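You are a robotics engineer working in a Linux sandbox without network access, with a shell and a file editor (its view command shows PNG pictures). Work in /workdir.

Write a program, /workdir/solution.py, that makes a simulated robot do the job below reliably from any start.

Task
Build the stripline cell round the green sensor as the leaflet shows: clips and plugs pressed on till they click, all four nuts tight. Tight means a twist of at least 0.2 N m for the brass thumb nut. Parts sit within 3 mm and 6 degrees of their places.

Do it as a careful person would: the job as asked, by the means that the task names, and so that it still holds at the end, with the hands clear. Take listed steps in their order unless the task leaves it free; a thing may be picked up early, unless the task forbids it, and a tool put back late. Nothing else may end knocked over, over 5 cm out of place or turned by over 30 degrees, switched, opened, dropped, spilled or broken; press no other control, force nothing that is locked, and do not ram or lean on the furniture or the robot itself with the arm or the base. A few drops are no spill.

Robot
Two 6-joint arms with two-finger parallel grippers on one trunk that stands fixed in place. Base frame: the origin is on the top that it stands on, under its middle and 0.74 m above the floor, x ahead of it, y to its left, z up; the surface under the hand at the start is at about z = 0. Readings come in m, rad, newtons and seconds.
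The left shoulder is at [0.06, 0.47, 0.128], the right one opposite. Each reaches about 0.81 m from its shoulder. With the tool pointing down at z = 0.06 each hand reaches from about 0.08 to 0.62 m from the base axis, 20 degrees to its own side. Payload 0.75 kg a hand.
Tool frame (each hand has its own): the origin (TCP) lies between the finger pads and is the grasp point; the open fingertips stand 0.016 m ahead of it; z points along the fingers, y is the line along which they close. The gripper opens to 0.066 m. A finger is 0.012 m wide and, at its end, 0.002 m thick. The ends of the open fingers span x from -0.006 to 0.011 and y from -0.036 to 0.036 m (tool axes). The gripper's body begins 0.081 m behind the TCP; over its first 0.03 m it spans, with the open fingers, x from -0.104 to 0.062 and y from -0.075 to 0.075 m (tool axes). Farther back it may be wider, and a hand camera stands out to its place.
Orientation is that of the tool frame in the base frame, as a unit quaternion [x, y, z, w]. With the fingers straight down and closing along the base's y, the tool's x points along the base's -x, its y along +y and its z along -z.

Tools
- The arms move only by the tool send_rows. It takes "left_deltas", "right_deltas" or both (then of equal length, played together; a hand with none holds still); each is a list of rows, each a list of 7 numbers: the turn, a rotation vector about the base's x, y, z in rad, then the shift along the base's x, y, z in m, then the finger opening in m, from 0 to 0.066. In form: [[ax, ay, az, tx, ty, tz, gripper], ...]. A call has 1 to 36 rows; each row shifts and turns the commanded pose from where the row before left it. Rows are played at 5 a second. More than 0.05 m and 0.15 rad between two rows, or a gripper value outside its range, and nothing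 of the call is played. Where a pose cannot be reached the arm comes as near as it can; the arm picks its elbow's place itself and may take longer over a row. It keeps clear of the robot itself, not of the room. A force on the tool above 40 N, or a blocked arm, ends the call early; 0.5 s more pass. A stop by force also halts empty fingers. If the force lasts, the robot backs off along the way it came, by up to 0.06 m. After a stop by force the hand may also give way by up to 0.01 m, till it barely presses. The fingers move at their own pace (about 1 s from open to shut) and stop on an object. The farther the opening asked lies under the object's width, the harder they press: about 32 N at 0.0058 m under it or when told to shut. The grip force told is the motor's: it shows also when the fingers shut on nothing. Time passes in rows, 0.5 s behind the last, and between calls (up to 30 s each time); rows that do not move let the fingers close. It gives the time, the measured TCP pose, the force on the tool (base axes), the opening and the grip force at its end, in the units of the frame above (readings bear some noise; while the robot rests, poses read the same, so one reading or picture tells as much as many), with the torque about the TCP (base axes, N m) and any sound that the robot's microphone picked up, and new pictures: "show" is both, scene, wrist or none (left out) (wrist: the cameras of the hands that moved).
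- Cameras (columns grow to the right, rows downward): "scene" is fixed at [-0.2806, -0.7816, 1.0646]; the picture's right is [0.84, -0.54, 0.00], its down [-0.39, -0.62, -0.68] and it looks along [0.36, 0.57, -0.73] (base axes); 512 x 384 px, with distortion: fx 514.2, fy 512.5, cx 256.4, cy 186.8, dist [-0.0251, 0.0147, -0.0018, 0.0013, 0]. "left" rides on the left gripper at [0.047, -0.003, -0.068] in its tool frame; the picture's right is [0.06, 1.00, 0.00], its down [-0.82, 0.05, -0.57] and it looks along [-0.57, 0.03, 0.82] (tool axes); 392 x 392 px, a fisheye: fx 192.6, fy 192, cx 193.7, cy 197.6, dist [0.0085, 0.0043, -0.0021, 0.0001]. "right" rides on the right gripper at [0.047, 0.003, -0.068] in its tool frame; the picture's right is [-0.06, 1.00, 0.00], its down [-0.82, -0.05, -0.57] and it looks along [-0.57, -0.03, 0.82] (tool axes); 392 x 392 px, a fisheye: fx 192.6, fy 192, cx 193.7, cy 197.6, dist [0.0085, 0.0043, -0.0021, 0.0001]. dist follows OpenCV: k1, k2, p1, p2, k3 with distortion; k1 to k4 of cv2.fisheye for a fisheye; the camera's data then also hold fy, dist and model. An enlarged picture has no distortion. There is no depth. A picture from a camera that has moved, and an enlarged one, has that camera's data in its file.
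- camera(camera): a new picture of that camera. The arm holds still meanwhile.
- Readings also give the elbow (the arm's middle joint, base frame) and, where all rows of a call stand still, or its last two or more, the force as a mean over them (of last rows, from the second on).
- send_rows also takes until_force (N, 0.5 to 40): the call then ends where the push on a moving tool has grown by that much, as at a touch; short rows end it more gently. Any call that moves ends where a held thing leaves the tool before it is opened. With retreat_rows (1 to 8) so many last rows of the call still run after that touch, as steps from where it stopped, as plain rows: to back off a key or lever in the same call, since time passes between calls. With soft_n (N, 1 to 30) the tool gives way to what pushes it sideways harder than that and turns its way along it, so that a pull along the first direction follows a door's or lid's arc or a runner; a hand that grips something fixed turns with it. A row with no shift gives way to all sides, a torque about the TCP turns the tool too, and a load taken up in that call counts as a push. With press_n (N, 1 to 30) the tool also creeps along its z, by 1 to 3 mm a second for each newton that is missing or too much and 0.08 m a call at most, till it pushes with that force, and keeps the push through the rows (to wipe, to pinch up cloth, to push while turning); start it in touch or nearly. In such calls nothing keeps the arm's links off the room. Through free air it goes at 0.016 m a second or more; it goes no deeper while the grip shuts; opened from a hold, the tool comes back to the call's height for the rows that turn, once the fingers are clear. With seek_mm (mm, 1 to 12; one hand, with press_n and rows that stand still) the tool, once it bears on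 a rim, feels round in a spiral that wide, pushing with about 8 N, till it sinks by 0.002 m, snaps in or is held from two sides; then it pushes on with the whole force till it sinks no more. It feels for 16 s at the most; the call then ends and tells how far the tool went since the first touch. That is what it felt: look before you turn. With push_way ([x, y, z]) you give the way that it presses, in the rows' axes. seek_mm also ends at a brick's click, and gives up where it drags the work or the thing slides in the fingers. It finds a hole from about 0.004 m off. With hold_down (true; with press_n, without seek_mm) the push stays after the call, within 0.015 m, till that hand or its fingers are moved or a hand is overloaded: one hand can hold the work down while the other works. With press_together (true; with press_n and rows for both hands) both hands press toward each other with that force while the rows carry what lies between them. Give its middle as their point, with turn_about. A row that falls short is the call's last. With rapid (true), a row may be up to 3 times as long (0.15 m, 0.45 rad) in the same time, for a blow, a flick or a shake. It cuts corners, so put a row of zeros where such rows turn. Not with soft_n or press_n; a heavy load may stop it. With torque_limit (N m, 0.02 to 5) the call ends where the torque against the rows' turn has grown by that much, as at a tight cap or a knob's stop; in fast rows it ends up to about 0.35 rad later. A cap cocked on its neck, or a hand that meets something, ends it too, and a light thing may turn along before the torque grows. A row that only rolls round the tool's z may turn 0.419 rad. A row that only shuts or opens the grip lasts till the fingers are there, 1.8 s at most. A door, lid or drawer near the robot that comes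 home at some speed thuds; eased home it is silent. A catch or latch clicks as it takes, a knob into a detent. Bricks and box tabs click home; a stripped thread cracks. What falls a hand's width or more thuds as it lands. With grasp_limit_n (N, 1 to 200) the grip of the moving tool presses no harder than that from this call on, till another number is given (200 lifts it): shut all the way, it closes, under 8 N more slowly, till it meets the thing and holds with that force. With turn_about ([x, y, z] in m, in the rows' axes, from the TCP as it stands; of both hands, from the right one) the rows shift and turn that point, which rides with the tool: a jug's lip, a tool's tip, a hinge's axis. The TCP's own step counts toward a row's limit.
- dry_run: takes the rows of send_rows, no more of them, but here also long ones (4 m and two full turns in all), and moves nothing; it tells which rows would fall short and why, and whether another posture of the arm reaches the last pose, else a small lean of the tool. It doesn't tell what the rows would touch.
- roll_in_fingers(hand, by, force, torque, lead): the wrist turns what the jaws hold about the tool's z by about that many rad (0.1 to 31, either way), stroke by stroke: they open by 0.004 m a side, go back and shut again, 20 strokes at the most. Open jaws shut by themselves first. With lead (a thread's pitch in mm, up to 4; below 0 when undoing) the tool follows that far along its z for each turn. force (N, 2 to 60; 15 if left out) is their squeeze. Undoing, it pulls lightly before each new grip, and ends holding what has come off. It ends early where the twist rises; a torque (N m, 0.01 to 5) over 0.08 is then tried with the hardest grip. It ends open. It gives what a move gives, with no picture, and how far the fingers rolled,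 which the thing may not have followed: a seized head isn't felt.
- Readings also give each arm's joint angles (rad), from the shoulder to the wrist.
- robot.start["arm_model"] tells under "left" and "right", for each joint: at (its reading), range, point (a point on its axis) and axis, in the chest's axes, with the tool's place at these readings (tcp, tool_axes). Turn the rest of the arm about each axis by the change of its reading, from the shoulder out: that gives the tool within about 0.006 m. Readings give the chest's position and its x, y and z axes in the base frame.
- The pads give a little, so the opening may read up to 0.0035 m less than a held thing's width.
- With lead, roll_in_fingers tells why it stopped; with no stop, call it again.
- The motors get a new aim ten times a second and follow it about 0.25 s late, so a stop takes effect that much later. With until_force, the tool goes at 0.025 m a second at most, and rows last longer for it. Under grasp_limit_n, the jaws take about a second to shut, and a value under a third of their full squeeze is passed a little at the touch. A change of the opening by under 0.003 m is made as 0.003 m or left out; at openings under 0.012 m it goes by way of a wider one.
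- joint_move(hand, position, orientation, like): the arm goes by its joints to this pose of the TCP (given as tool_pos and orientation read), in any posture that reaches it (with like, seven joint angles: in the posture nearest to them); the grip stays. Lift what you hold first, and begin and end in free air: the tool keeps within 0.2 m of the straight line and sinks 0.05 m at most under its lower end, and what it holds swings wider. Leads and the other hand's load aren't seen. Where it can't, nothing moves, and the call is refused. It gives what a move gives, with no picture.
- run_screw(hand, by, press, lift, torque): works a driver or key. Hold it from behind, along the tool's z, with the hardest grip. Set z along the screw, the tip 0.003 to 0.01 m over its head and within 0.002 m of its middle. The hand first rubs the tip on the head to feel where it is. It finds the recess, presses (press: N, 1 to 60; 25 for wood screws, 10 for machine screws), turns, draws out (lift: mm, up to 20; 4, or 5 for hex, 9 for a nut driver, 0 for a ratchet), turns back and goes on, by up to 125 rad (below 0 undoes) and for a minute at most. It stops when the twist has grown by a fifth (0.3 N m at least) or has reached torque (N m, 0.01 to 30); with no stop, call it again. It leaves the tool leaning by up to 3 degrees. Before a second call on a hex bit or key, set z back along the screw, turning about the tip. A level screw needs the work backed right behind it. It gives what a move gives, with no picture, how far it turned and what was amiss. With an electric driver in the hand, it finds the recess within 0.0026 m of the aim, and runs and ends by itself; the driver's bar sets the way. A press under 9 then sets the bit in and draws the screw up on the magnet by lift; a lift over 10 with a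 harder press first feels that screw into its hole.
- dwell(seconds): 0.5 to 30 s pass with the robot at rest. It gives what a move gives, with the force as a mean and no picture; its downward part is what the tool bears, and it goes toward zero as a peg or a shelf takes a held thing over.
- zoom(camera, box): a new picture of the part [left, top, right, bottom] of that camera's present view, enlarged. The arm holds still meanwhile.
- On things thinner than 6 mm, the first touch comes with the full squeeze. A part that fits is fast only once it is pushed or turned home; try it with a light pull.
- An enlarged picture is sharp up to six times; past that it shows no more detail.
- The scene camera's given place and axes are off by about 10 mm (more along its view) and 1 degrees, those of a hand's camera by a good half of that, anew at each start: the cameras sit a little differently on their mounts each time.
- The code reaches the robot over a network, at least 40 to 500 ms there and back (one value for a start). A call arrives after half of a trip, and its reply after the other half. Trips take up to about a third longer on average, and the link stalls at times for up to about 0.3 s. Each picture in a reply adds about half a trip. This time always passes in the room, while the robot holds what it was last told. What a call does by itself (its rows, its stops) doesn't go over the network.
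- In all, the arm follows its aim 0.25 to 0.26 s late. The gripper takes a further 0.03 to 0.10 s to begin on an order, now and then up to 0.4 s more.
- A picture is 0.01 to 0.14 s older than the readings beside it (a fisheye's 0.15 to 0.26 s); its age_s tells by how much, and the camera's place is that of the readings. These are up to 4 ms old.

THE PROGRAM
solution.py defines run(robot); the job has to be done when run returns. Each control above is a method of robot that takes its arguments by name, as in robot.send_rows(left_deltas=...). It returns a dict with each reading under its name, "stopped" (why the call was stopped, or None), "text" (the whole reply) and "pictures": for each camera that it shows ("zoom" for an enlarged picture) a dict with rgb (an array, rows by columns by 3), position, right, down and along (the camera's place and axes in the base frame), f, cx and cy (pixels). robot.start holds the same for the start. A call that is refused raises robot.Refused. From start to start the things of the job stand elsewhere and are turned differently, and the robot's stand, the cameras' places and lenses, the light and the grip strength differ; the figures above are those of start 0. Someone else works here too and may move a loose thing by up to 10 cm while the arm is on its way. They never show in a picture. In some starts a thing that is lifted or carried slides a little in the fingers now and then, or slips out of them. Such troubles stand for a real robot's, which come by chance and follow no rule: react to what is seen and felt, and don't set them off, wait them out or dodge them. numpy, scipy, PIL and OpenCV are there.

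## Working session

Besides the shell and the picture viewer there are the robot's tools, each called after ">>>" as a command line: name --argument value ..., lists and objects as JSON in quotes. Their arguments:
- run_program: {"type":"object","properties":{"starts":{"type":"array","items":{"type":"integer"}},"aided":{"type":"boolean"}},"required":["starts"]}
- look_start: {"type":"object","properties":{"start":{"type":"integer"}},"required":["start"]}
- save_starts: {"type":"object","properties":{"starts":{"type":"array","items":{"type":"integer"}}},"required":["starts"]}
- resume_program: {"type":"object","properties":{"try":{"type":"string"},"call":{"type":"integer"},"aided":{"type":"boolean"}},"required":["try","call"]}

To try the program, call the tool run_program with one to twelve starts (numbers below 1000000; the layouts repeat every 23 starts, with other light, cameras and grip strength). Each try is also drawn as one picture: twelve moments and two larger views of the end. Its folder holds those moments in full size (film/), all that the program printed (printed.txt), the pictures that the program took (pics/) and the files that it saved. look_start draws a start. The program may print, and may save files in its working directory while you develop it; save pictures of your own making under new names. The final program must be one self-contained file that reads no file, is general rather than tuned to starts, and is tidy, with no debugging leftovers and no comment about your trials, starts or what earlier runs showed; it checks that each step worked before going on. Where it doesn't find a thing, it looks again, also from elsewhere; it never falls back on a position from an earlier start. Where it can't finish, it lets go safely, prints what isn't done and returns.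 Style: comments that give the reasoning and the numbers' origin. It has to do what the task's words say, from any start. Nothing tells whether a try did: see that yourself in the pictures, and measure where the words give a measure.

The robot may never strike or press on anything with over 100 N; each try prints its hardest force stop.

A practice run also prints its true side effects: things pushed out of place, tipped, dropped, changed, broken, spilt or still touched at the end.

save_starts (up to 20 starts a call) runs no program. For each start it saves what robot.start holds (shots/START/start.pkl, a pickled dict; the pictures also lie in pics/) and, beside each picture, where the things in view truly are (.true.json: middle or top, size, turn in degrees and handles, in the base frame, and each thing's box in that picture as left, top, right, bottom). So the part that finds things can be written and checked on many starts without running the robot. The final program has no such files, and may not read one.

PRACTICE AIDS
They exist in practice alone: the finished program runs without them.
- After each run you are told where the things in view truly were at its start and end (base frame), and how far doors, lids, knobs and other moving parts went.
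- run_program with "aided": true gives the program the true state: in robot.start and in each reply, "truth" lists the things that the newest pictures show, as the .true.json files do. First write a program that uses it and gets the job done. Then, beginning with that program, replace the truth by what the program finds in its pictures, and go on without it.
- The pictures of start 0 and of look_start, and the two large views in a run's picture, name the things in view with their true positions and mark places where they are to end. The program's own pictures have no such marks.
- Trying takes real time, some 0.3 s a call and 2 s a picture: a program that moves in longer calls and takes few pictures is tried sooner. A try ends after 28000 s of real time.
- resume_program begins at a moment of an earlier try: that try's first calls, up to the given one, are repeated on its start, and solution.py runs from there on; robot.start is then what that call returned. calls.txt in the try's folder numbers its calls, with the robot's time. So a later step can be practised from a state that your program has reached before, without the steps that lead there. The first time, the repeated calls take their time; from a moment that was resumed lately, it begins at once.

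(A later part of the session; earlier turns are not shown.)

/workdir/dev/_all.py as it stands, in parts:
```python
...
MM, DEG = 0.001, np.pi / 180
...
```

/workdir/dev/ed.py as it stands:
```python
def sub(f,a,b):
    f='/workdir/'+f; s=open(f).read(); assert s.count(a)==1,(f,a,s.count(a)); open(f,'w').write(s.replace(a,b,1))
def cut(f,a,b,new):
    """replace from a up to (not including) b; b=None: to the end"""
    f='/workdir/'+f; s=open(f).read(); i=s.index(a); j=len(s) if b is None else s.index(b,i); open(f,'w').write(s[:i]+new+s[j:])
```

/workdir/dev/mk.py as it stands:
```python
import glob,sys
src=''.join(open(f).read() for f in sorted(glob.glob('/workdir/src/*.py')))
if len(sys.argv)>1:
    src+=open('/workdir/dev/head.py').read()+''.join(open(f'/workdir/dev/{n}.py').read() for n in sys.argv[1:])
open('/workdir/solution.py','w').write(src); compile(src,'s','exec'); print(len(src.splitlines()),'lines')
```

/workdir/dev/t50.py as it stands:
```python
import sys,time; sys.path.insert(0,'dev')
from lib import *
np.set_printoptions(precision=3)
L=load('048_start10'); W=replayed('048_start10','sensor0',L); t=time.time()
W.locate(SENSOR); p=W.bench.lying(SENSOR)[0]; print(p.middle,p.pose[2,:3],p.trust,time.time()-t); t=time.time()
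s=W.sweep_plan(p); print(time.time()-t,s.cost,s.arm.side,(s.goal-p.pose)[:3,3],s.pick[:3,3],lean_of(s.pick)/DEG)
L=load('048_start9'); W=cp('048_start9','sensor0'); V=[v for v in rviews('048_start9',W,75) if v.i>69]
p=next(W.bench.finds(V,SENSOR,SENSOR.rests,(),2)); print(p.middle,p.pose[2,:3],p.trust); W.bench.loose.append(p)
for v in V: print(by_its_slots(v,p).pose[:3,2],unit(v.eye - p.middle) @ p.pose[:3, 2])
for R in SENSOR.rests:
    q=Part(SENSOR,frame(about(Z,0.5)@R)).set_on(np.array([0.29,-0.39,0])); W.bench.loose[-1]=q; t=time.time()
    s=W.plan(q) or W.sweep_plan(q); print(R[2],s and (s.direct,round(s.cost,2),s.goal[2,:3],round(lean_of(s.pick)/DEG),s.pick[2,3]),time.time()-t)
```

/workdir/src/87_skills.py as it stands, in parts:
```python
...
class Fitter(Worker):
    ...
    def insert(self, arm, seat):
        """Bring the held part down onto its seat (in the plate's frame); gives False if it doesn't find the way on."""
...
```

```bash
cd /workdir && cat src/85_job.py
```

```text
# ---------------------------------------------------------------------------------------------
# The job

class Worker:
    """Both arms at the bench: getting about and looking."""
    PLATE_SPOTS = np.array([(x, y, 0) for y in (0.03, 0.1, -0.04) for x in (0, -0.08, 0.08)])      # to look for it at

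    def __init__(self, robot):
        self.robot = robot
        self.arms = [Arm(robot, side) for side in ("left", "right")]
        self.plate = Body(PLATE, flat(0.25, 0, PLATE_TOP))      # straight ahead, until it has been seen
        self.calibration = Calibration(self.arms, self.plate)
        self.bench = Bench(self.plate)
        self.parked = set()
        self.last_spot = self.plate.at                   # where a part was last handled, missed or lost

    def travel(self, arm, goal, but=(), rest=1):
        """Bring the tool to `goal` through free air, with the other arm out of the way."""
        for other in self.arms:
            if other is not arm:
                self.park(other)
        self.parked.discard(arm)
        self.go(arm, goal, but, rest)

    def go(self, arm, goal, but=(), rest=1):
        load = apply(arm.held.pose, arm.held.kind.points) if arm.held else np.zeros((0, 3))
        arm.trim = frame()
        path = route(arm, goal, self.bench.relief(but), load)
        if path is None:
            raise Trouble(f"no free way for the {arm.side} arm")
        arm.follow(path, rest)
        if norm(gap(goal, arm.pose) / np.repeat([0.03, 0.25], 3)) > 1:
            arm.shunned.append(goal)
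            raise Trouble(f"the {arm.side} arm can't get where it was sent")

    def park(self, arm):
        if arm not in self.parked:
            self.go(arm, frame(pointing(0), [0.38, arm.sign * 0.44, 0.24]), rest=0)
            self.parked.add(arm)

    def look_from(self, arm, tool):
        """A view from this tool pose, or None if the arm can't get there."""
        if arm.room(arm.solve(tool)) < 0:
            return None
        try:
            self.travel(arm, tool)
        except Trouble:
            return None
        return arm.look()

    def calibrate(self, arm):
        """Learn the arm's errors, and the plate's place, from views of the plate in five unlike postures."""
        def sight(spot, distance, yaw, lean):
            axes = pointing(arm.sign * yaw * DEG, np.array([arm.sign * lean[0], lean[1], 0]) * DEG)
            view = self.look_from(arm, arm.gaze(apply(self.plate.pose, spot * [1, arm.sign, 1]), distance, axes))
            found = view and sight_plate(view, [self.plate], [])
            if found:
                views.append((view, inverse(self.plate.pose) @ found[0] @ inverse(view.mount)))
                self.calibration.add(arm, view.q, *found)
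                self.calibration.solve(free_plate=True)
                self.bench.set_easel(self.plate.pose @ flat(0.29, 0, -PLATE_TOP))
            return found
        views = []
        if not any(sight(spot, 0.28, 0, (0, 0)) for spot in self.PLATE_SPOTS):
            raise Trouble("the base plate is nowhere to be seen")
        for y, yaw, lean in ((0.02, -50, (-20, 0)), (0.03, 60, (-10, 15)), (0.05, 0, (-10, -25)), (0.05, -110, (0, 0))):
            sight(np.array([0, y, 0]), 0.22, yaw, lean)
        return views

    def find_plate(self, arm):
        """Look for the plate from high above, in case it has been pushed far."""
        for spot in apply(self.plate.pose, self.PLATE_SPOTS * [1, arm.sign, 1]):
            view = self.look_from(arm, arm.gaze(spot, 0.3, pointing(0)))
            found = view and sight_plate(view, self.bench.cell, arm.load(view.tool))
            if found:
                return self.bench.move_plate(view.camera @ inverse(found[0]) @ self.plate.pose)

    def follow_plate(self, arm, view):
        """The plate stands loose, and work on it may push it by some millimetres: fit its place to this view."""
        fits, prior = [], certainty(8 * MM, 8 * MM, 0.7 * MM, 0.002, 0.002, 0.04)
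        for reach in (3, 8, 24):
            trial = copy.copy(view)
            fits.append((fit_camera(trial, self.bench.cell, arm.load(view.tool), prior, reach)[1], trial.camera))
        trust, camera = max(fits, key=lambda fit: fit[0])
        self.trusts = [fit[0] for fit in fits]
        if trust < 0.4:
            self.find_plate(arm)
            raise Trouble("the base plate is not where it was")
        self.bench.move_plate(view.camera @ inverse(camera) @ self.plate.pose)

    def get_bearings(self):
        """Find the plate and the easel; gives the views that this took."""
        views = []
        for view, tool in [pair for arm in self.arms[::-1] for pair in self.calibrate(arm)]:
            view.tool = self.plate.pose @ tool
            views.append(view)
        foot = find_leaflet(views, self.plate)
        if foot is None:
            raise Trouble("the easel is not to be seen, so it could not be kept clear of")
        self.bench.set_easel(foot)
        return views

    def survey(self, yaw=0):
        """Views of the whole bench, from near the easel to behind the arms' feet."""
        front, views = self.bench.easel[0].at[0], []
        for arm in sorted(self.arms, key=lambda arm: arm in self.parked):
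            for x, y, z, lean in ((0.2, 0.1, 0.21, 25), (0.15, 0.2, 0.2, 20), (0.3, 0.3, 0.22, 0),
                                  (front - 0.15, 0.12, 0.21, -5), (front - 0.11, 0.3, 0.2, 0)):
                views.append(self.look_from(arm, frame(pointing(arm.sign * yaw, Y * lean * DEG), [x, arm.sign * y, z])))
        return [view for view in views if view]

    def views_of(self, spot, distance):
        """Views of this spot, one after another, with the fingers hiding another side of it in each."""
        arm = self.arms[bool(spot[1] < 0)]
        inward = unit((arm.chain.shoulder - spot) * [1, 1, 0])
        for side, lean, yaw in ((0, 0, 0), (70, 20, 110), (-70, 20, -110), (0, 25, 60), (180, 20, -60), (30, 35, 0), (-30, 35, 0)):
            axes = pointing(yaw * DEG, np.cross(Z, about(Z, side * DEG) @ inward) * lean * DEG)
            view = self.look_from(arm, arm.gaze(spot, distance, axes))
            if view:
                yield arm, view

    def look_round(self, spot):
        return [view for _, view in itertools.islice(self.views_of(spot * [1, 1, 0], 0.25), 3)]

    def examine(self, arm, part, view=None):
        """The part as it lies now, from close above it; None if it isn't there."""
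        kind, others = part.kind, self.bench.bodies([part])
        view, self.last_spot = view or arm.look(), part.middle
        if not kind.large:
            view = arm.zoom(view, part.middle + (1.2 * part.radius + 6 * MM) * AROUND)
        seen = max((settle([view], part, others, reach * MM) for reach in (2.5, 6)), key=lambda fit: fit.trust)
        if not kind.large:                               # it may have been moved a little, or lie otherwise than it seemed
            near = norm(view.grid - view.project(part.middle), axis=-1) < (0.4 * part.radius + 6 * MM) * view.scale(part.middle)
            for level in [part.bottom] + [0] * (7 * MM < part.bottom < 0.025):
                rival = best_fit([view], guesses(view, kind, kind.rests, near, view.covered([]), [], level), others)
                if rival and rival.trust > max(seen.trust + 0.03, 0.45) and not self.bench.buried(rival):
                    seen = rival
        if seen.trust < 0.35:
            return None
        return by_its_slots(view, seen) if kind is SENSOR else seen

    def take_stock(self):
        """Find the parts, and map what else lies on the bench."""
        self.bench.list_parts(self.get_bearings() + self.survey())

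    def search(self, views, kind, supports):
        """Go to what these views show of this kind, till a close look bears it out; gives whether one did."""
        for part in itertools.islice(self.bench.finds(views, kind, kind.rests, supports, 2), 6):
            for arm, view in itertools.islice(self.views_of(part.middle, 0.3 if kind.large else 0.19), 1):
                seen = self.examine(arm, part, view)
                if seen:
                    self.bench.loose.append(seen)
                    self.bench.map_floor(views)
                    return True
            self.bench.phantoms.append(part)
        return False

    def hunt(self, kind, spot):
        """Look for a part of this kind: round the spot where it may have got to, then all over from two sides."""
        bench, views, grey = self.bench, [], kind.colour == GREY
        for look in (lambda: self.look_round(spot), self.survey, lambda: self.survey(70 * DEG)):
            views += look()
            if self.search(views, kind, ()) or not grey and self.search(views, kind, bench.supports()):
                return
        # Grey on the grey plate is hard to make out and easy to imagine, so it is looked for last.
        if grey and self.search(views, kind, bench.supports()):
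            return
        bench.phantoms.clear()                           # perhaps a close look erred, or it was taken for something else
        bench.list_parts(views)
        if not bench.lying(kind):
            raise Trouble(f"no {kind.name} is to be seen")
```

```bash
cd /workdir && python - <<'E'
import sys; sys.path.insert(0,'dev')
from ed import *
sub('src/85_job.py',"for level in [part.bottom] + [0] * (7 * MM < part.bottom < 0.025):","for level in (part.bottom, 0) if 7 * MM < part.bottom < 0.025 else (part.bottom,):")
E
cat src/87_skills.py
```

```text
WRIST_END = 2.9                                          # the last joint turns 3.05 rad each way
RUN_DOWN = 12 * np.pi                                    # a nut goes 6 mm from the thread's start to the roof, 1 mm a turn
SWEEP_GAP = 8 * MM                                       # how far behind a part the fingertips come down to push it
ROOF_TOP = PLATE_TOP + NUT.seats[0][2, 3]


class Fitter(Worker):
    """Taking parts up and putting them on."""
    earlier_clicks = 0                                   # how many had been heard when the last part was put on

    @property
    def clicked(self):
        return sum(arm.clicks for arm in self.arms) > self.earlier_clicks

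    def direct_plan(self, part, relief, ways):
        """The best way to bring the part straight to a seat that is still open, or None."""
        kind, plans = part.kind, []
        for seat in self.bench.open_seats(kind):
            goals = self.plate.pose @ seat @ (SPINS if kind.round else HALF_TURNS)
            plans.append(best_plan(ways, goals, relief, kind.entry + 0.03))
        return cheapest(plans)

    def relay_plan(self, part, relief, ways):
        """The best way to set the part down elsewhere, to be taken anew by the other hand or from another side."""
        plans = []
        for stops in itertools.islice(self.bench.free_places(part.kind, relief), 14):
            for stop in stops:
                plan = best_plan(ways, stop.pose @ spins_of(stop), relief, 0.04)
                if plan:
                    onward = self.direct_plan(stop, relief, ways_to_take(self.arms, stop, relief))
                    # A part that stands on its head may have to be laid down and then turned round as well.
                    plan.cost += onward.cost if onward else 20 + norm(stop.middle - self.plate.at) - stop.pose[2, 2]
                    plan.direct = False
                    plans.append(plan)
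            if sum(plan.cost < 6 for plan in plans) > 3:
                break
        return cheapest(plans)

    def plan(self, part, aside=False, holder=None):
        """How to go on with this part, loose or in the `holder`'s fingers; with `aside`, only to another loose place."""
        relief = self.bench.relief([] if holder else [part])
        ways = [Plan(0, holder, part, frame(), inverse(part.pose), None)] if holder else ways_to_take(self.arms, part, relief)
        direct = None if aside else self.direct_plan(part, relief, ways)
        if direct and direct.cost < 4:
            return direct
        relay = self.relay_plan(part, relief, ways)
        if holder and not relay:                         # it may have slid in so far that the fingertips land first
            relay = self.relay_plan(part, Relief(relief.heights - 8 * MM, []), ways)
        return direct if direct and (not relay or direct.cost < relay.cost + 0.5) else relay

    def sweep_plan(self, part):
        """How the shut fingertips can push a part that no grip gets round to a place where one does, or None."""
        relief, plans = self.bench.relief([part]), []
        for way, length in itertools.product(SPINS[::2, :3, 0], (0.018, 0.036, 0.054)):
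            steps = np.outer(np.linspace(0, length, 5), way)
            stops = shifted(part.pose, steps)
            points = apply(stops, part.kind.points)
            blocked = (relief.top(points) > points[..., 2] + 5 * MM).mean(1)      # what it touches seems to overlap it
            onward = bool(blocked.max() < blocked[0] + 0.04) and ways_to_take(self.arms, part.moved(stops[-1]), relief)
            depth = -((part.corners - part.middle) @ way).min()
            behind = part.middle - way * (depth + SWEEP_GAP)
            # Where no other place would help, a push at its top may tip it over, best across its thinnest way.
            low = part.bottom + 5 * MM if onward else part.top - 5 * MM
            behind[2] = max(relief.top(behind + steps, 6 * MM).max() + 1.5 * MM, low)
            if onward is False or behind[2] > part.top - 2 * MM:
                continue
            poses = fingertips_at(behind, (0, -20, 20, -40, 40))
            for arm in self.arms:
                costs = np.max([pose_costs(arm, shifted(poses, step), relief, 0, 0.04) for step in steps[::2]], 0)
                cost = costs.min() + (onward[0].cost + 20 * length if onward else 10 + 500 * depth - length)
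                if np.isfinite(cost):
                    plans.append(Plan(cost, arm, part, frame(), frame(), stops[-1]))
                    plans[-1].grip = inverse(plans[-1].start) @ poses[costs.argmin()]
        return cheapest(plans)

    def confirm(self, arm, part):
        """The part that has just been put on its seat, as it is now seen. One view may deceive, so doubt calls for more."""
        seen = self.examine(arm, part)
        if not (seen and seen.sits_at(part.pose)):
            views = self.look_round(part.middle)
            again = views and settle(views, part, self.bench.bodies([part]), 4 * MM)
            if again and again.trust > 0.35 and again.sits_at(part.pose):
                return again
        return seen

    def approach(self, plan, replan):
        """Hover over the part till a close look bears the plan out; gives the plan as it then stands."""
        for _ in range(4):
            arm, hover = plan.arm, shifted(plan.pick, Z * 0.045)
            arm.grip = opening_for(plan.part.kind)
            self.travel(arm, hover)
            seen = self.examine(arm, plan.part)
            self.bench.replace(plan.part, seen)
            if not seen:
                self.bench.phantoms.append(plan.part)
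                raise Trouble(f"the {plan.part.kind.name} is no longer where it was")
            before, plan = plan, replan(seen)
            if not plan:
                raise Trouble(f"the {seen.kind.name} lies where it can't be taken")
            change = gap(plan.pick, before.pick)
            if plan.arm is arm and norm(change[:3]) < 15 * MM and norm(change[3:]) < 25 * DEG:
                return plan
        raise Trouble(f"the {seen.kind.name} looks different from each side")

    def grip(self, arm, part, pick):
        """Come down round the part and shut the fingers on it."""
        if norm(gap(pick, arm.pose)[[0, 1, 3, 4, 5]] * [1, 1, 0.05, 0.05, 0.05]) > 4 * MM:
            arm.line(shifted(pick, Z * 0.04))
        # The arm is soft: if a finger lands on the part, 12 mm more of the way press with only some 12 N.
        landing = part.top - apply(pick, FINGER[0])[:, 2].min()
        if landing > 15 * MM and arm.line(shifted(pick, Z * (landing - 12 * MM)), 0.012, True) > 9 * MM:
            raise Trouble(f"a finger landed on the {part.kind.name}")
        arm.reach(pick, 1.6 * MM, 1.5 * MM)
        arm.set_grip(0)
        if not arm.feels(part.kind):
            raise Trouble(f"the fingers did not get the {part.kind.name}")

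    def take(self, plan):
        arm, part = plan.arm, plan.part
        try:
            self.grip(arm, part, plan.pick)
        except Trouble:
            arm.shunned.append(plan.pick)
            raise
        arm.held = part.moved(squared(inverse(arm.pose) @ plan.start))
        self.bench.replace(part, None)
        if part.kind is PILLAR and part.rest is UPRIGHT and part.bottom > 4 * MM:
            self.bench.pegs.append(Body(PEG, flat(*part.at)))
        arm.line(shifted(arm.pose, Z * 0.04), 0.01)

    def sweep(self, plan):
        """Come down behind the part with shut fingers, and push it to the plan's goal."""
        arm, way = plan.arm, (plan.goal - plan.part.pose)[:3, 3]
        arm.set_grip(0)
        arm.line(shifted(plan.pick, Z * 0.04))
        arm.reach(plan.pick, 2 * MM, 1.5 * MM)
        arm.line(shifted(plan.pick, way + unit(way) * (SWEEP_GAP - 4 * MM)), 4 * MM, True)
        self.lift(arm)

    def check_hold(self, arm, view):
        """Measure how the part sits in the fingers."""
        def fit(shift, tilt, reach):                     # how far it may be off within the pads' plane (mm, degrees, mm)
            prior = certainty(np.array([shift, 0.3, shift]) * MM, np.array([0.5, tilt, 0.5]) * DEG)
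            part, _, trust = fit_body(views, held, behind, axes @ prior @ axes.T, reach * MM, rough=0.15 * MM)
            part.trust = trust * colours_agree(views, part, [])
            return part

        held = arm.held.moved(view.tool @ squared(arm.held.pose))
        views = [view] if held.kind.large else [arm.zoom(view, held.middle + 1.1 * held.radius * AROUND)]
        axes, behind = np.kron(np.eye(2), view.tool[:3, :3]), self.bench.bodies()
        # It is as it was, unless the picture clearly shows that it has turned or slid.
        kept, *slid = fit(1.5, 1, 2), fit(4, 10, 3), fit(6, 10, 8)
        self.fits = [kept] + slid
        held = max(kept, *slid, key=lambda part: part.trust + 0.015 * (part is kept))
        arm.held = held.moved(inverse(view.tool) @ held.pose)

    def take_aim(self, arm, pose, spot):
        """Go to this pose, and trim the arm's model till it agrees with the plate, above all round this spot of it."""
        hides = arm.held.kind is ROOF                    # only from 0.16 m aside does the camera see past it
        view = hides and self.look_from(arm, shifted(pose, self.plate.pose[:3, :3] @ [0.16, 0.1 * arm.sign, 0]))
        if view:
            self.follow_plate(arm, view)
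        self.travel(arm, pose)
        view = arm.look()
        self.check_hold(arm, view)
        if hides:
            return
        self.follow_plate(arm, view)
        prior = certainty([1.5 * MM] * 3, [0.007] * 3)
        info, _ = fit_camera(view, self.bench.cell, arm.load(view.tool), prior, 3)
        arm.trim = view.tool @ inverse(arm.bent.pose(view.q))
        # The parts that are on have about 0.5 mm of play, so only the plate's own pins and studs count close up.
        prior = np.linalg.inv(np.linalg.inv(prior + info) + np.diag(np.square([0.7 * MM, 0.7 * MM, 0, 0, 0, 0])))
        view = arm.zoom(view, apply(self.plate.pose, spot) + 0.025 * AROUND)
        _, trust = fit_camera(view, [self.plate], arm.load(view.tool) + self.bench.built, prior, 12)
        arm.trim = view.tool @ inverse(arm.bent.pose(view.q))
        return trust

    def on_plate(self, pose):
        return inverse(self.plate.pose) @ pose

    def insert(self, arm, seat):
        """Bring the held part down onto its seat (in the plate's frame); gives False if it doesn't find the way on."""
        kind, self.earlier_clicks = arm.held.kind, sum(arm.clicks for arm in self.arms)

        def above(height, aside=np.zeros(2)):
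            return shifted(self.plate.pose @ seat, np.r_[aside, height]) @ inverse(arm.held.pose)

        def offset():
            return (arm.pose @ arm.held.pose - self.plate.pose @ seat)[:3, 3]

        # The chamfers catch a part that comes within about 1.2 mm. Where a light tap finds it blocked, the true
        # place is not that near, and the next tap goes to where it then most likely is.
        places = np.mgrid[-16:17, -16:17].transpose(1, 2, 0) * 0.25 * MM
        odds = (1 + np.square(places / MM).sum(-1) / 3) ** -3
        # Heights read about 1.5 mm high, and a plug's pin goes in by only 3.8 mm before it has to be pressed.
        rim, inside = kind.entry, kind.entry - (0.5 if kind in PLUGS else 3) * MM
        for attempt in range(9):
            if attempt % 3 == 0 or not kind.large:       # a small part that is blocked turns in the fingers
                self.take_aim(arm, above(kind.entry + 0.03), seat[:3, 3] + Z * kind.entry)
            aim = places.reshape(-1, 2)[ndimage.gaussian_filter(odds, 3).argmax()]
            arm.reach(above(rim + 5 * MM, aim), 1.5 * MM, 3.5 * MM)
            start = offset()
            arm.line(above(rim - 2.5 * MM, aim), 4 * MM, True)
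            if kind is SENSOR:                           # rubbed across its nest it tips in; rubbed along, it drops in
                self.rub(arm, above(0), 3 * MM)
                if offset()[2] > 1.2 * MM:
                    self.rub(arm, above(0), 4 * MM)
            for _ in range(2):
                if offset()[2] > inside:
                    arm.bear(7)
            if offset()[2] < inside:
                break
            for tried in (start, offset()):
                odds *= 1 - 0.6 * np.exp(-np.square((places - tried[:2]) / (1.2 * MM)).sum(-1))
            rim = np.clip(offset()[2], kind.entry, kind.entry + 4 * MM)
            arm.line(above(rim + 0.012, aim))
        else:
            arm.shunned.append(above(0))
            return False
        # Down in stages, lest a jam be pushed hard. A part jams while it is not far on, or is pushed sideways.
        nudges = [0 * X, X, -X, Y, -Y]
        while offset()[2] > kind.proud + 1.5 * MM and kind not in PLUGS and nudges:
            height = offset()[2]
            stage = 0.012 if height > kind.entry - 0.02 else 0.026
            arm.line(above(max(height - stage, kind.proud - 2 * MM), offset()[:2]), 7 * MM, True)
            if offset()[2] < kind.proud + 3.5 * MM:
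                break
            if offset()[2] > height - 2.5 * MM:
                arm.bear(9, nudges.pop(0) * 1.5 * MM)
        if offset()[2] > kind.proud + 0.012:
            raise Trouble(f"the {kind.name} sticks half way")
        if kind is ROOF:                                 # it can hang on its studs, 3 mm short of the pillars
            self.rub(arm, arm.pose, 2 * MM)
        if kind in PUSH_FITS:
            self.press(arm)
        return True

    def press(self, arm):
        for force in (17, 29):                           # push fits take up to 25 N; the robot stops at 40 N
            if not self.clicked:
                arm.bear(force)

    def rub(self, arm, pose, reach):
        """Push lightly, and slide the tool to both sides of this pose: across the plate, along it, and back."""
        for way in (X, -X, Y, -Y, 0 * X):
            arm.bear(7, (self.plate.pose[:3, :3] @ way * reach + (pose - arm.pose)[:3, 3]) * [1, 1, 0])

    def set_down(self, arm, goal):
        """Put the held part on the bench. Its height is known to 3 mm, so the arm aims that much lower."""
        self.travel(arm, shifted(goal, Z * 0.035) @ inverse(arm.held.pose))
        self.check_hold(arm, arm.look())
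        pose = goal @ inverse(arm.held.pose)
        tips = apply(pose, hand_points(arm.width)[0])[:, 2].min()
        for height in (5 * MM, -3 * MM):
            arm.line(shifted(pose, Z * (height - min(tips, 0))), 8 * MM, True)
        arm.bear(4)

    def let_go(self, arm, opening):
        arm.bear(5 if arm.held and arm.held.kind in PUSH_FITS else 0)      # the least pull may undo a push fit
        arm.held, arm.trim = None, frame()
        arm.set_grip(opening)
        self.lift(arm)

    def lift(self, arm):
        """Rise by 40 mm. A command that lay deep in what was touched may need a second move to get there."""
        above = shifted(arm.pose, Z * 0.04)
        if arm.line(above) < -0.015:
            arm.line(above)

    def hand_for(self, poses, opening, but=()):
        """The arm, and the one of these tool poses, that suit each other best."""
        relief = self.bench.relief(but)
        costs = np.array([pose_costs(arm, poses, relief, opening, 0.04) for arm in self.arms])
        if np.isinf(costs.min()):
            raise Trouble("neither hand can get there")
        side, best = np.unravel_index(costs.argmin(), costs.shape)
        return self.arms[side], poses[best]

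    def hover(self, arm, pose, part):
        """Go over a tool pose at a part that is built in; gives that pose as a close look at the part corrects it."""
        self.travel(arm, shifted(pose, Z * 0.04))
        arm.settle_aim()
        own = inverse(part.pose) @ pose
        self.follow_plate(arm, arm.look())
        seen = self.examine(arm, part)
        if seen and seen.sits_at(part.pose):
            return shifted(part.pose @ own, (seen.middle - part.middle) * [1, 1, 0])
        if part.turned > np.pi or part.kind is ROOF:     # it can't have left its thread, or its four studs
            return part.pose @ own
        self.bench.built.remove(part)
        self.bench.replace(part, seen)
        raise Trouble(f"the {part.kind.name} is not on its seat")

    def press_home(self, part):
        """Press on the part's top with the shut fingertips; in a grip it would slide from about 22 N on."""
        poses = fingertips_at(np.r_[part.at[:2], part.top], (0, -10, 10))
        arm, pose = self.hand_for(poses, opening_for(part.kind), [part])
        arm.grip = opening_for(part.kind)
        pose = self.hover(arm, pose, part)
        arm.set_grip(0)
        arm.reach(shifted(pose, Z * 6 * MM), 1.5 * MM, 3 * MM)
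        arm.line(shifted(pose, Z * -2 * MM), 4 * MM, True)
        self.press(arm)
        arm.bear(0)
        self.lift(arm)
        if not self.clicked:
            arm.shunned.append(pose)
            raise Trouble(f"the {part.kind.name} does not click")

    def shake_roof(self, roof):
        """Take the roof by its handle, and rub it down onto the pillars."""
        arm, pose = self.hand_for(roof.pose @ HALF_TURNS @ grip_on(ROOF, 0), opening_for(ROOF), [roof])
        arm.grip = opening_for(ROOF)
        self.grip(arm, roof, self.hover(arm, pose, roof))
        self.rub(arm, arm.pose, 2 * MM)
        self.let_go(arm, opening_for(ROOF))

    def grip_nut(self, nut, wrist):
        """Grip a nut on its stud with the wrist at this angle; gives the arm, and the twist that its friction reads as."""
        # The nut has to be on the tool's axis, and the fingertips 5.5 mm over the roof in the end. As the nut runs
        # down between them, it draws them along by 0.4 of its way.
        spot = np.r_[nut.at[:2], ROOF_TOP + 5.5 * MM + 0.4 * (nut.at[2] - ROOF_TOP) + FINGER[0][0, 2]]
        arm, pose = self.hand_for(frame(p=spot) @ SPINS @ frame(INVERTED), opening_for(NUT), [nut])
        pose = pose @ frame(about(Z, wrist - arm.bent.solve(pose)[5] * arm.chain.senses[5]))
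        pose = pose @ frame(p=-0.8 * MM * X)             # the pads' middle is a little off that axis
        arm.grip, idle = opening_for(NUT), []
        pose = self.hover(arm, pose, nut)
        for _ in range(4):
            arm.roll(0.02)
            idle.append(arm.twist)
        self.grip(arm, nut, pose)
        return arm, np.mean(idle[1:])

    def turn_nut(self, arm, nut, angle, **options):
        """Turn the gripped nut on, with a new grip first if the wrist has no room; gives False if it blocked."""
        if arm.wrist + angle > WRIST_END + 0.05:
            arm.set_grip(opening_for(NUT))
            arm.roll(-WRIST_END - arm.wrist)
            arm.set_grip(0)
        if not arm.feels(NUT):
            raise Trouble("the nut has left the fingers")
        start = arm.wrist
        free = arm.roll(angle, **options)
        nut.turned += arm.wrist - start
        nut.pose = flat(*nut.at[:2], ROOF_TOP + NUT.proud * max(1 - nut.turned / RUN_DOWN, 0))
        return free

    def screw(self, nut):
        """Run the nut down and tighten it."""
        arm, idle = self.grip_nut(nut, -WRIST_END)
        free, snug = True, nut.turned > RUN_DOWN - 3
        while free and nut.turned < RUN_DOWN - 3:
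            first = nut.turned < 1                       # the thread takes only under a light push
            if first:
                arm.bear(4)
            stroke = min(2 * WRIST_END, RUN_DOWN - 2.5 - nut.turned)
            free = self.turn_nut(arm, nut, stroke, torque_limit=0.2) and arm.twist - idle < 0.2
            if first:
                arm.bear(0)
        # On its seat the nut's twist grows by 0.7 N m for each rad. A reading scatters by 0.025 N m, so the last two
        # count. From about 0.35 N m on the pads ride over the nut's corners, so they are not turned on for long.
        twists, strained, wary = [0, 0], 0, 14 if snug else 4
        while min(twists[-2:]) < 0.27 and strained < 16 and len(twists) < 110:
            strained = strained + 1 if max(twists[-2:]) > 0.12 else 0
            self.turn_nut(arm, nut, 0.04 if strained or len(twists) < wary else 0.2)
            twists.append(arm.twist - idle)
        self.let_go(arm, opening_for(NUT))
        if np.minimum(twists[1:], twists[:-1]).max() < 0.22:
            nut.turned = min(nut.turned, RUN_DOWN - 4)
            raise Trouble("a nut does not get tight")

    def loosen(self, nut):
        """Back the nut off by nearly a turn."""
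        arm, _ = self.grip_nut(nut, WRIST_END)
        self.turn_nut(arm, nut, -2 * WRIST_END)
        self.let_go(arm, opening_for(NUT))
```

```bash
cd /workdir && cat src/90_run.py && time python dev/t50.py
```

```text
class Builder(Fitter):
    """The leaflet's steps, each tried anew while there is hope."""

    def __init__(self, robot):
        super().__init__(robot)
        self.troubles = (Trouble, robot.Refused)
        self.done = []

    @property
    def holder(self):
        return next((arm for arm in self.arms if arm.held), None)

    def persist(self, step, *arguments, tries=5):
        """Do a step; after a trouble, get the hands free of the work and begin it again."""
        for attempt in range(tries):
            try:
                return step(*arguments)
            except self.troubles as trouble:
                print(f"Trouble: {trouble}")
                self.recover()
                if attempt == tries - 1:
                    raise

    def recover(self):
        for arm in self.arms:
            if arm in self.parked:
                continue
            with contextlib.suppress(*self.troubles):
                arm.bear(0)
                if arm.held and not arm.feels(arm.held.kind):
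                    arm.held, self.last_spot = None, arm.pose[:3, 3]
                if not arm.held and arm.grip < arm.width - 2 * MM:      # shut on something that it isn't to carry
                    arm.set_grip(min(arm.width + 0.01, OPEN))
                if arm.pose[2, 3] < 0.16:
                    self.lift(arm)

    def dislodge(self, part):
        """Push a part out from where no grip gets round it. It has to be looked for anew, also if that can't be done."""
        plan = self.sweep_plan(part)
        if plan:
            plan = self.approach(plan, self.sweep_plan)
            self.sweep(plan)
            part = plan.part
        self.last_spot = part.middle
        self.bench.replace(part, None)

    def fetch(self, kind, aside):
        """Take up a part of this kind; gives the plan for it."""
        def replan(part):
            return self.plan(part, aside)
        plan = cheapest(map(replan, self.bench.lying(kind)))
        if not plan:
            self.dislodge(self.bench.lying(kind)[0])
            raise Trouble(f"the {kind.name} lay where it couldn't be taken")
        plan = self.approach(plan, replan)
        self.take(plan)
        return plan

    def locate(self, kind):
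        """See to it that a part of this kind is in hand, or that it is known where one is."""
        if not self.holder and not self.bench.lying(kind):
            self.hunt(kind, self.last_spot)

    def move(self, kind, aside=False):
        """Bring a part of this kind a stage on: onto its seat, or to a place from where that can be done."""
        plan = self.plan(self.holder.held, aside, self.holder) if self.holder else self.fetch(kind, aside)
        if not plan:
            raise Trouble(f"the {kind.name} can't be put anywhere as it is held")
        if plan.direct:
            seat = self.on_plate(plan.goal)
            if not self.insert(plan.arm, seat):          # a new grip may do better
                return self.move(kind, aside=True)
            part = Part(kind, shifted(self.plate.pose @ seat, Z * kind.proud))
        else:
            self.set_down(plan.arm, plan.goal)
            part = Part(kind, plan.goal)
        self.bench.loose.append(part)
        self.let_go(plan.arm, opening_for(kind))
        if plan.direct and not self.clicked:
            self.bench.replace(part, self.confirm(plan.arm, part))

    def fit(self, kind):
        """Put one part of this kind on its seat, by way of the bench where no hand can do it in one go."""
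        for _ in range(6):
            self.locate(kind)
            if self.bench.adopt(kind):
                return
            self.move(kind)
        raise Trouble(f"no way was found to bring the {kind.name} to its seat")

    def uncover_strip(self):
        """The roof may have slid onto the strip, and may hide it."""
        under, strips = Relief.of(self.bench.lying(ROOF)), self.bench.lying(STRIP)
        if self.holder or not strips or under.top(apply(strips[0].pose, STRIP.points), 2 * MM).any():
            self.locate(ROOF)
            self.move(ROOF, aside=True)

    def build(self):
        self.persist(self.take_stock, tries=2)
        for kind in STEPS:
            if kind is STRIP:
                self.persist(self.uncover_strip)
            for count in range(len(kind.seats)):
                self.persist(self.fill, kind, count + 1, tries=10)
            if kind is NUT:
                self.tighten_nuts()
            self.done.append(kind)

    def fill(self, kind, count):
        """See to it that this many parts of a kind are on their seats, and have clicked where they should."""
        while len(self.bench.on_seats(kind)) < count:
            self.fit(kind)
        if kind in PUSH_FITS and not self.clicked:
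            self.press_home(self.bench.on_seats(kind)[-1])

    def tighten_next(self):
        """Tighten the nut that has the farthest to go; gives False if none is left."""
        self.fill(NUT, len(NUT.seats))
        nuts = self.bench.on_seats(NUT)
        nut = min(nuts, key=lambda nut: (nut.tight, nut.turned))
        if nut.tight:
            return False
        before = nut.turned
        self.screw(nut)
        if nut.turned - before > 1:                      # it may have drawn the roof away from under the others
            for other in nuts:
                other.tight = False
        nut.tight = nut.turned > RUN_DOWN - 5
        if not nut.tight:                                # blocked nearly 1 mm early or more: the roof hangs on a stud
            for other in nuts:
                if other.turned:
                    self.loosen(other)
            self.shake_roof(*self.bench.on_seats(ROOF))
        return True

    def tighten_nuts(self):
        """Go round the nuts till each has been found tight after the last one that gave."""
        if all(self.persist(self.tighten_next) for _ in range(20)):
            raise Trouble("the nuts keep coming loose")

    def clear_off(self):
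        """Put down what is still held, and take the hands away."""
        for arm in self.arms:
            with contextlib.suppress(*self.troubles):
                if arm.held:
                    self.persist(self.move, arm.held.kind, True, tries=2)
            with contextlib.suppress(*self.troubles):
                self.persist(self.park, arm, tries=2)


def run(robot):
    builder = Builder(robot)
    try:
        builder.build()
        print("The cell is built.")
    except builder.troubles:
        print("Not done:", ", ".join(kind.name for kind in STEPS if kind not in builder.done))
    builder.clear_off()
[ 0.354 -0.204  0.009] [ 0.001 -0.013  1.   ] 0.7463687237329033 3.8164491653442383
0.906301736831665 0.8024035147382732 right [ 0.031 -0.018  0.   ] [ 0.32  -0.183  0.03 ] 0.0
[ 0.301 -0.392  0.03 ] [0.006 1.    0.   ] 0.768107379036986
[ 0.577 -0.817  0.   ] -0.07019399001765594
[-0.577  0.817 -0.   ] 0.466206967438847
[0. 0. 1.] (True, np.float64(0.48), array([0., 0., 1.]), 0, np.float64(0.02299999999999999)) 0.1338958740234375
[-1.  0.  0.] (True, np.float64(14.91), array([-1.,  0.,  0.]), 0, np.float64(0.047)) 2.2849748134613037
[-0.  0. -1.] (False, np.float64(22.34), array([ 0., -1.,  0.]), 40, np.float64(0.015420892504433452)) 1.916926383972168
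[0. 1. 0.] (False, np.float64(2.83), array([0., 0., 1.]), 50, np.float64(0.032772530377195)) 1.1442155838012695
real	0m14.178s
user	0m15.658s
sys	0m0.411s
```

```bash
cd /workdir && python dev/mk.py spies && cat dev/spies.py | head -120
```

```text
2511 lines
spy(Arm,'send',lambda r,a,*x,**k:tell(r) and 'torque grew' not in tell(r) and say('   ',tell(r)))
def post(r): return 'E' if r.rest is ON_END else 'L' if r.rest is LYING else 'I' if r.rest is INVERTED else 'U'
spy(Worker,'examine',lambda r,W,a,p,v=None:say('  seen',p.kind.name,a.side[0],*((mmdeg(gap(r.pose,p.pose))[:5].round(1),r.trust,post(r),r.bottom/MM) if r else ['NONE'])))
_ch=Fitter.check_hold
def ch(W,a,v):
    h=a.held.pose; _ch(W,a,v); say('  held',mmdeg(gap(a.held.pose,h)).round(1)[[0,1,2,4]],[round(float(f.trust),2) for f in W.fits],'w',a.width/MM)
Fitter.check_hold=ch
_ta=Fitter.take_aim
def ta(W,a,*x):
    p=W.plate.pose; r=None
    try: r=_ta(W,a,*x); return r
    finally: say('  plate',mmdeg(gap(W.plate.pose,p))[[0,1,5]].round(1),np.array(getattr(W,"trusts",[0,0,0])),'trim',mmdeg(gap(a.pose,a.bent.pose(a.q))).round(1),r)
Fitter.take_aim=ta
GOAL=[None]
_ins=Fitter.insert
def ins(W,a,goal):
    GOAL[0]=W,goal
    try: return _ins(W,a,goal)
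    finally: GOAL[0]=None
Fitter.insert=ins
def where(a): return mmdeg(gap(a.pose@a.held.pose,GOAL[0][0].plate.pose@GOAL[0][1])).round(1)[:3] if GOAL[0] is not None else ''
spy(Arm,'line',lambda r,a,T,step=0,touching=False:touching and GOAL[0] is not None and say('    at',where(a),a.force))
_bear=Arm.bear
def bear(a,f,*x):
    p=a.pose; _bear(a,f,*x)
    if f>5: say('    bear',f,mmdeg(gap(a.pose,p)).round(1)[:3],where(a),a.force)
Arm.bear=bear
TW=[]
spy(Arm,'roll',lambda r,a,ang,**k:(ang>0 and TW.append(('' if ang<0.1 else '*' if ang<1 else f'[{(a.pose[2,3]-.1075)/MM:.0f}]')+f'{100*a.twist:.0f}'+('' if r else 'STOP'))))
_screw=Fitter.screw
def screw(W,n):
    TW.clear(); t=n.turned
    try: return _screw(W,n)
    finally: say('screw',n.at[:2],t,n.turned,' '.join(TW))
Fitter.screw=screw
spy(Worker,'follow_plate',lambda r,W,a,v:max(W.trusts)<0.52 and say('  weak plate',np.array(W.trusts)))
_take=Fitter.take
def take(W,p):
    say('take',p.part.kind.name,p.arm.side[0],'direct' if p.direct else f'to {p.goal[:2,3].round(2)}',p.cost,round(lean_of(p.pick)/DEG),round(lean_of(p.goal@p.grip)/DEG),p.part.middle.round(3).tolist()); _take(W,p)
Fitter.take=take
spy(Worker,'take_stock',lambda r,W:say('missing',[(k.name,W.bench.missing(k)) for k in STEPS if W.bench.missing(k)],'weak',[(p.kind.name,round(float(p.trust),2)) for p in W.bench.loose if p.trust<0.5]))
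spy(Worker,'hunt',lambda r,W,k,s:say('hunt',k.name,[(p.middle.round(3).tolist(),post(p),round(float(p.trust),2)) for p in W.bench.lying(k)]))
_rec=Builder.recover
def rec(W): say('TROUBLE above'); _rec(W)
Builder.recover=rec
_fit=Builder.fit
def fit(W,k):
    checkpoint(W,f'{k.name.split()[0]}{len(k.seats)-len(W.bench.open_seats(k))}'); return _fit(W,k)
Builder.fit=fit
_run=run
def run(robot):
    try: _run(Rec(robot))
    finally: save_log()
spy(Fitter,'sweep',lambda r,W,p:say('sweep',p.part.kind.name,p.arm.side[0],p.part.middle.round(3).tolist(),(p.goal-p.part.pose)[:2,3]/MM,p.cost,round(lean_of(p.pick)/DEG),p.arm.force))
```

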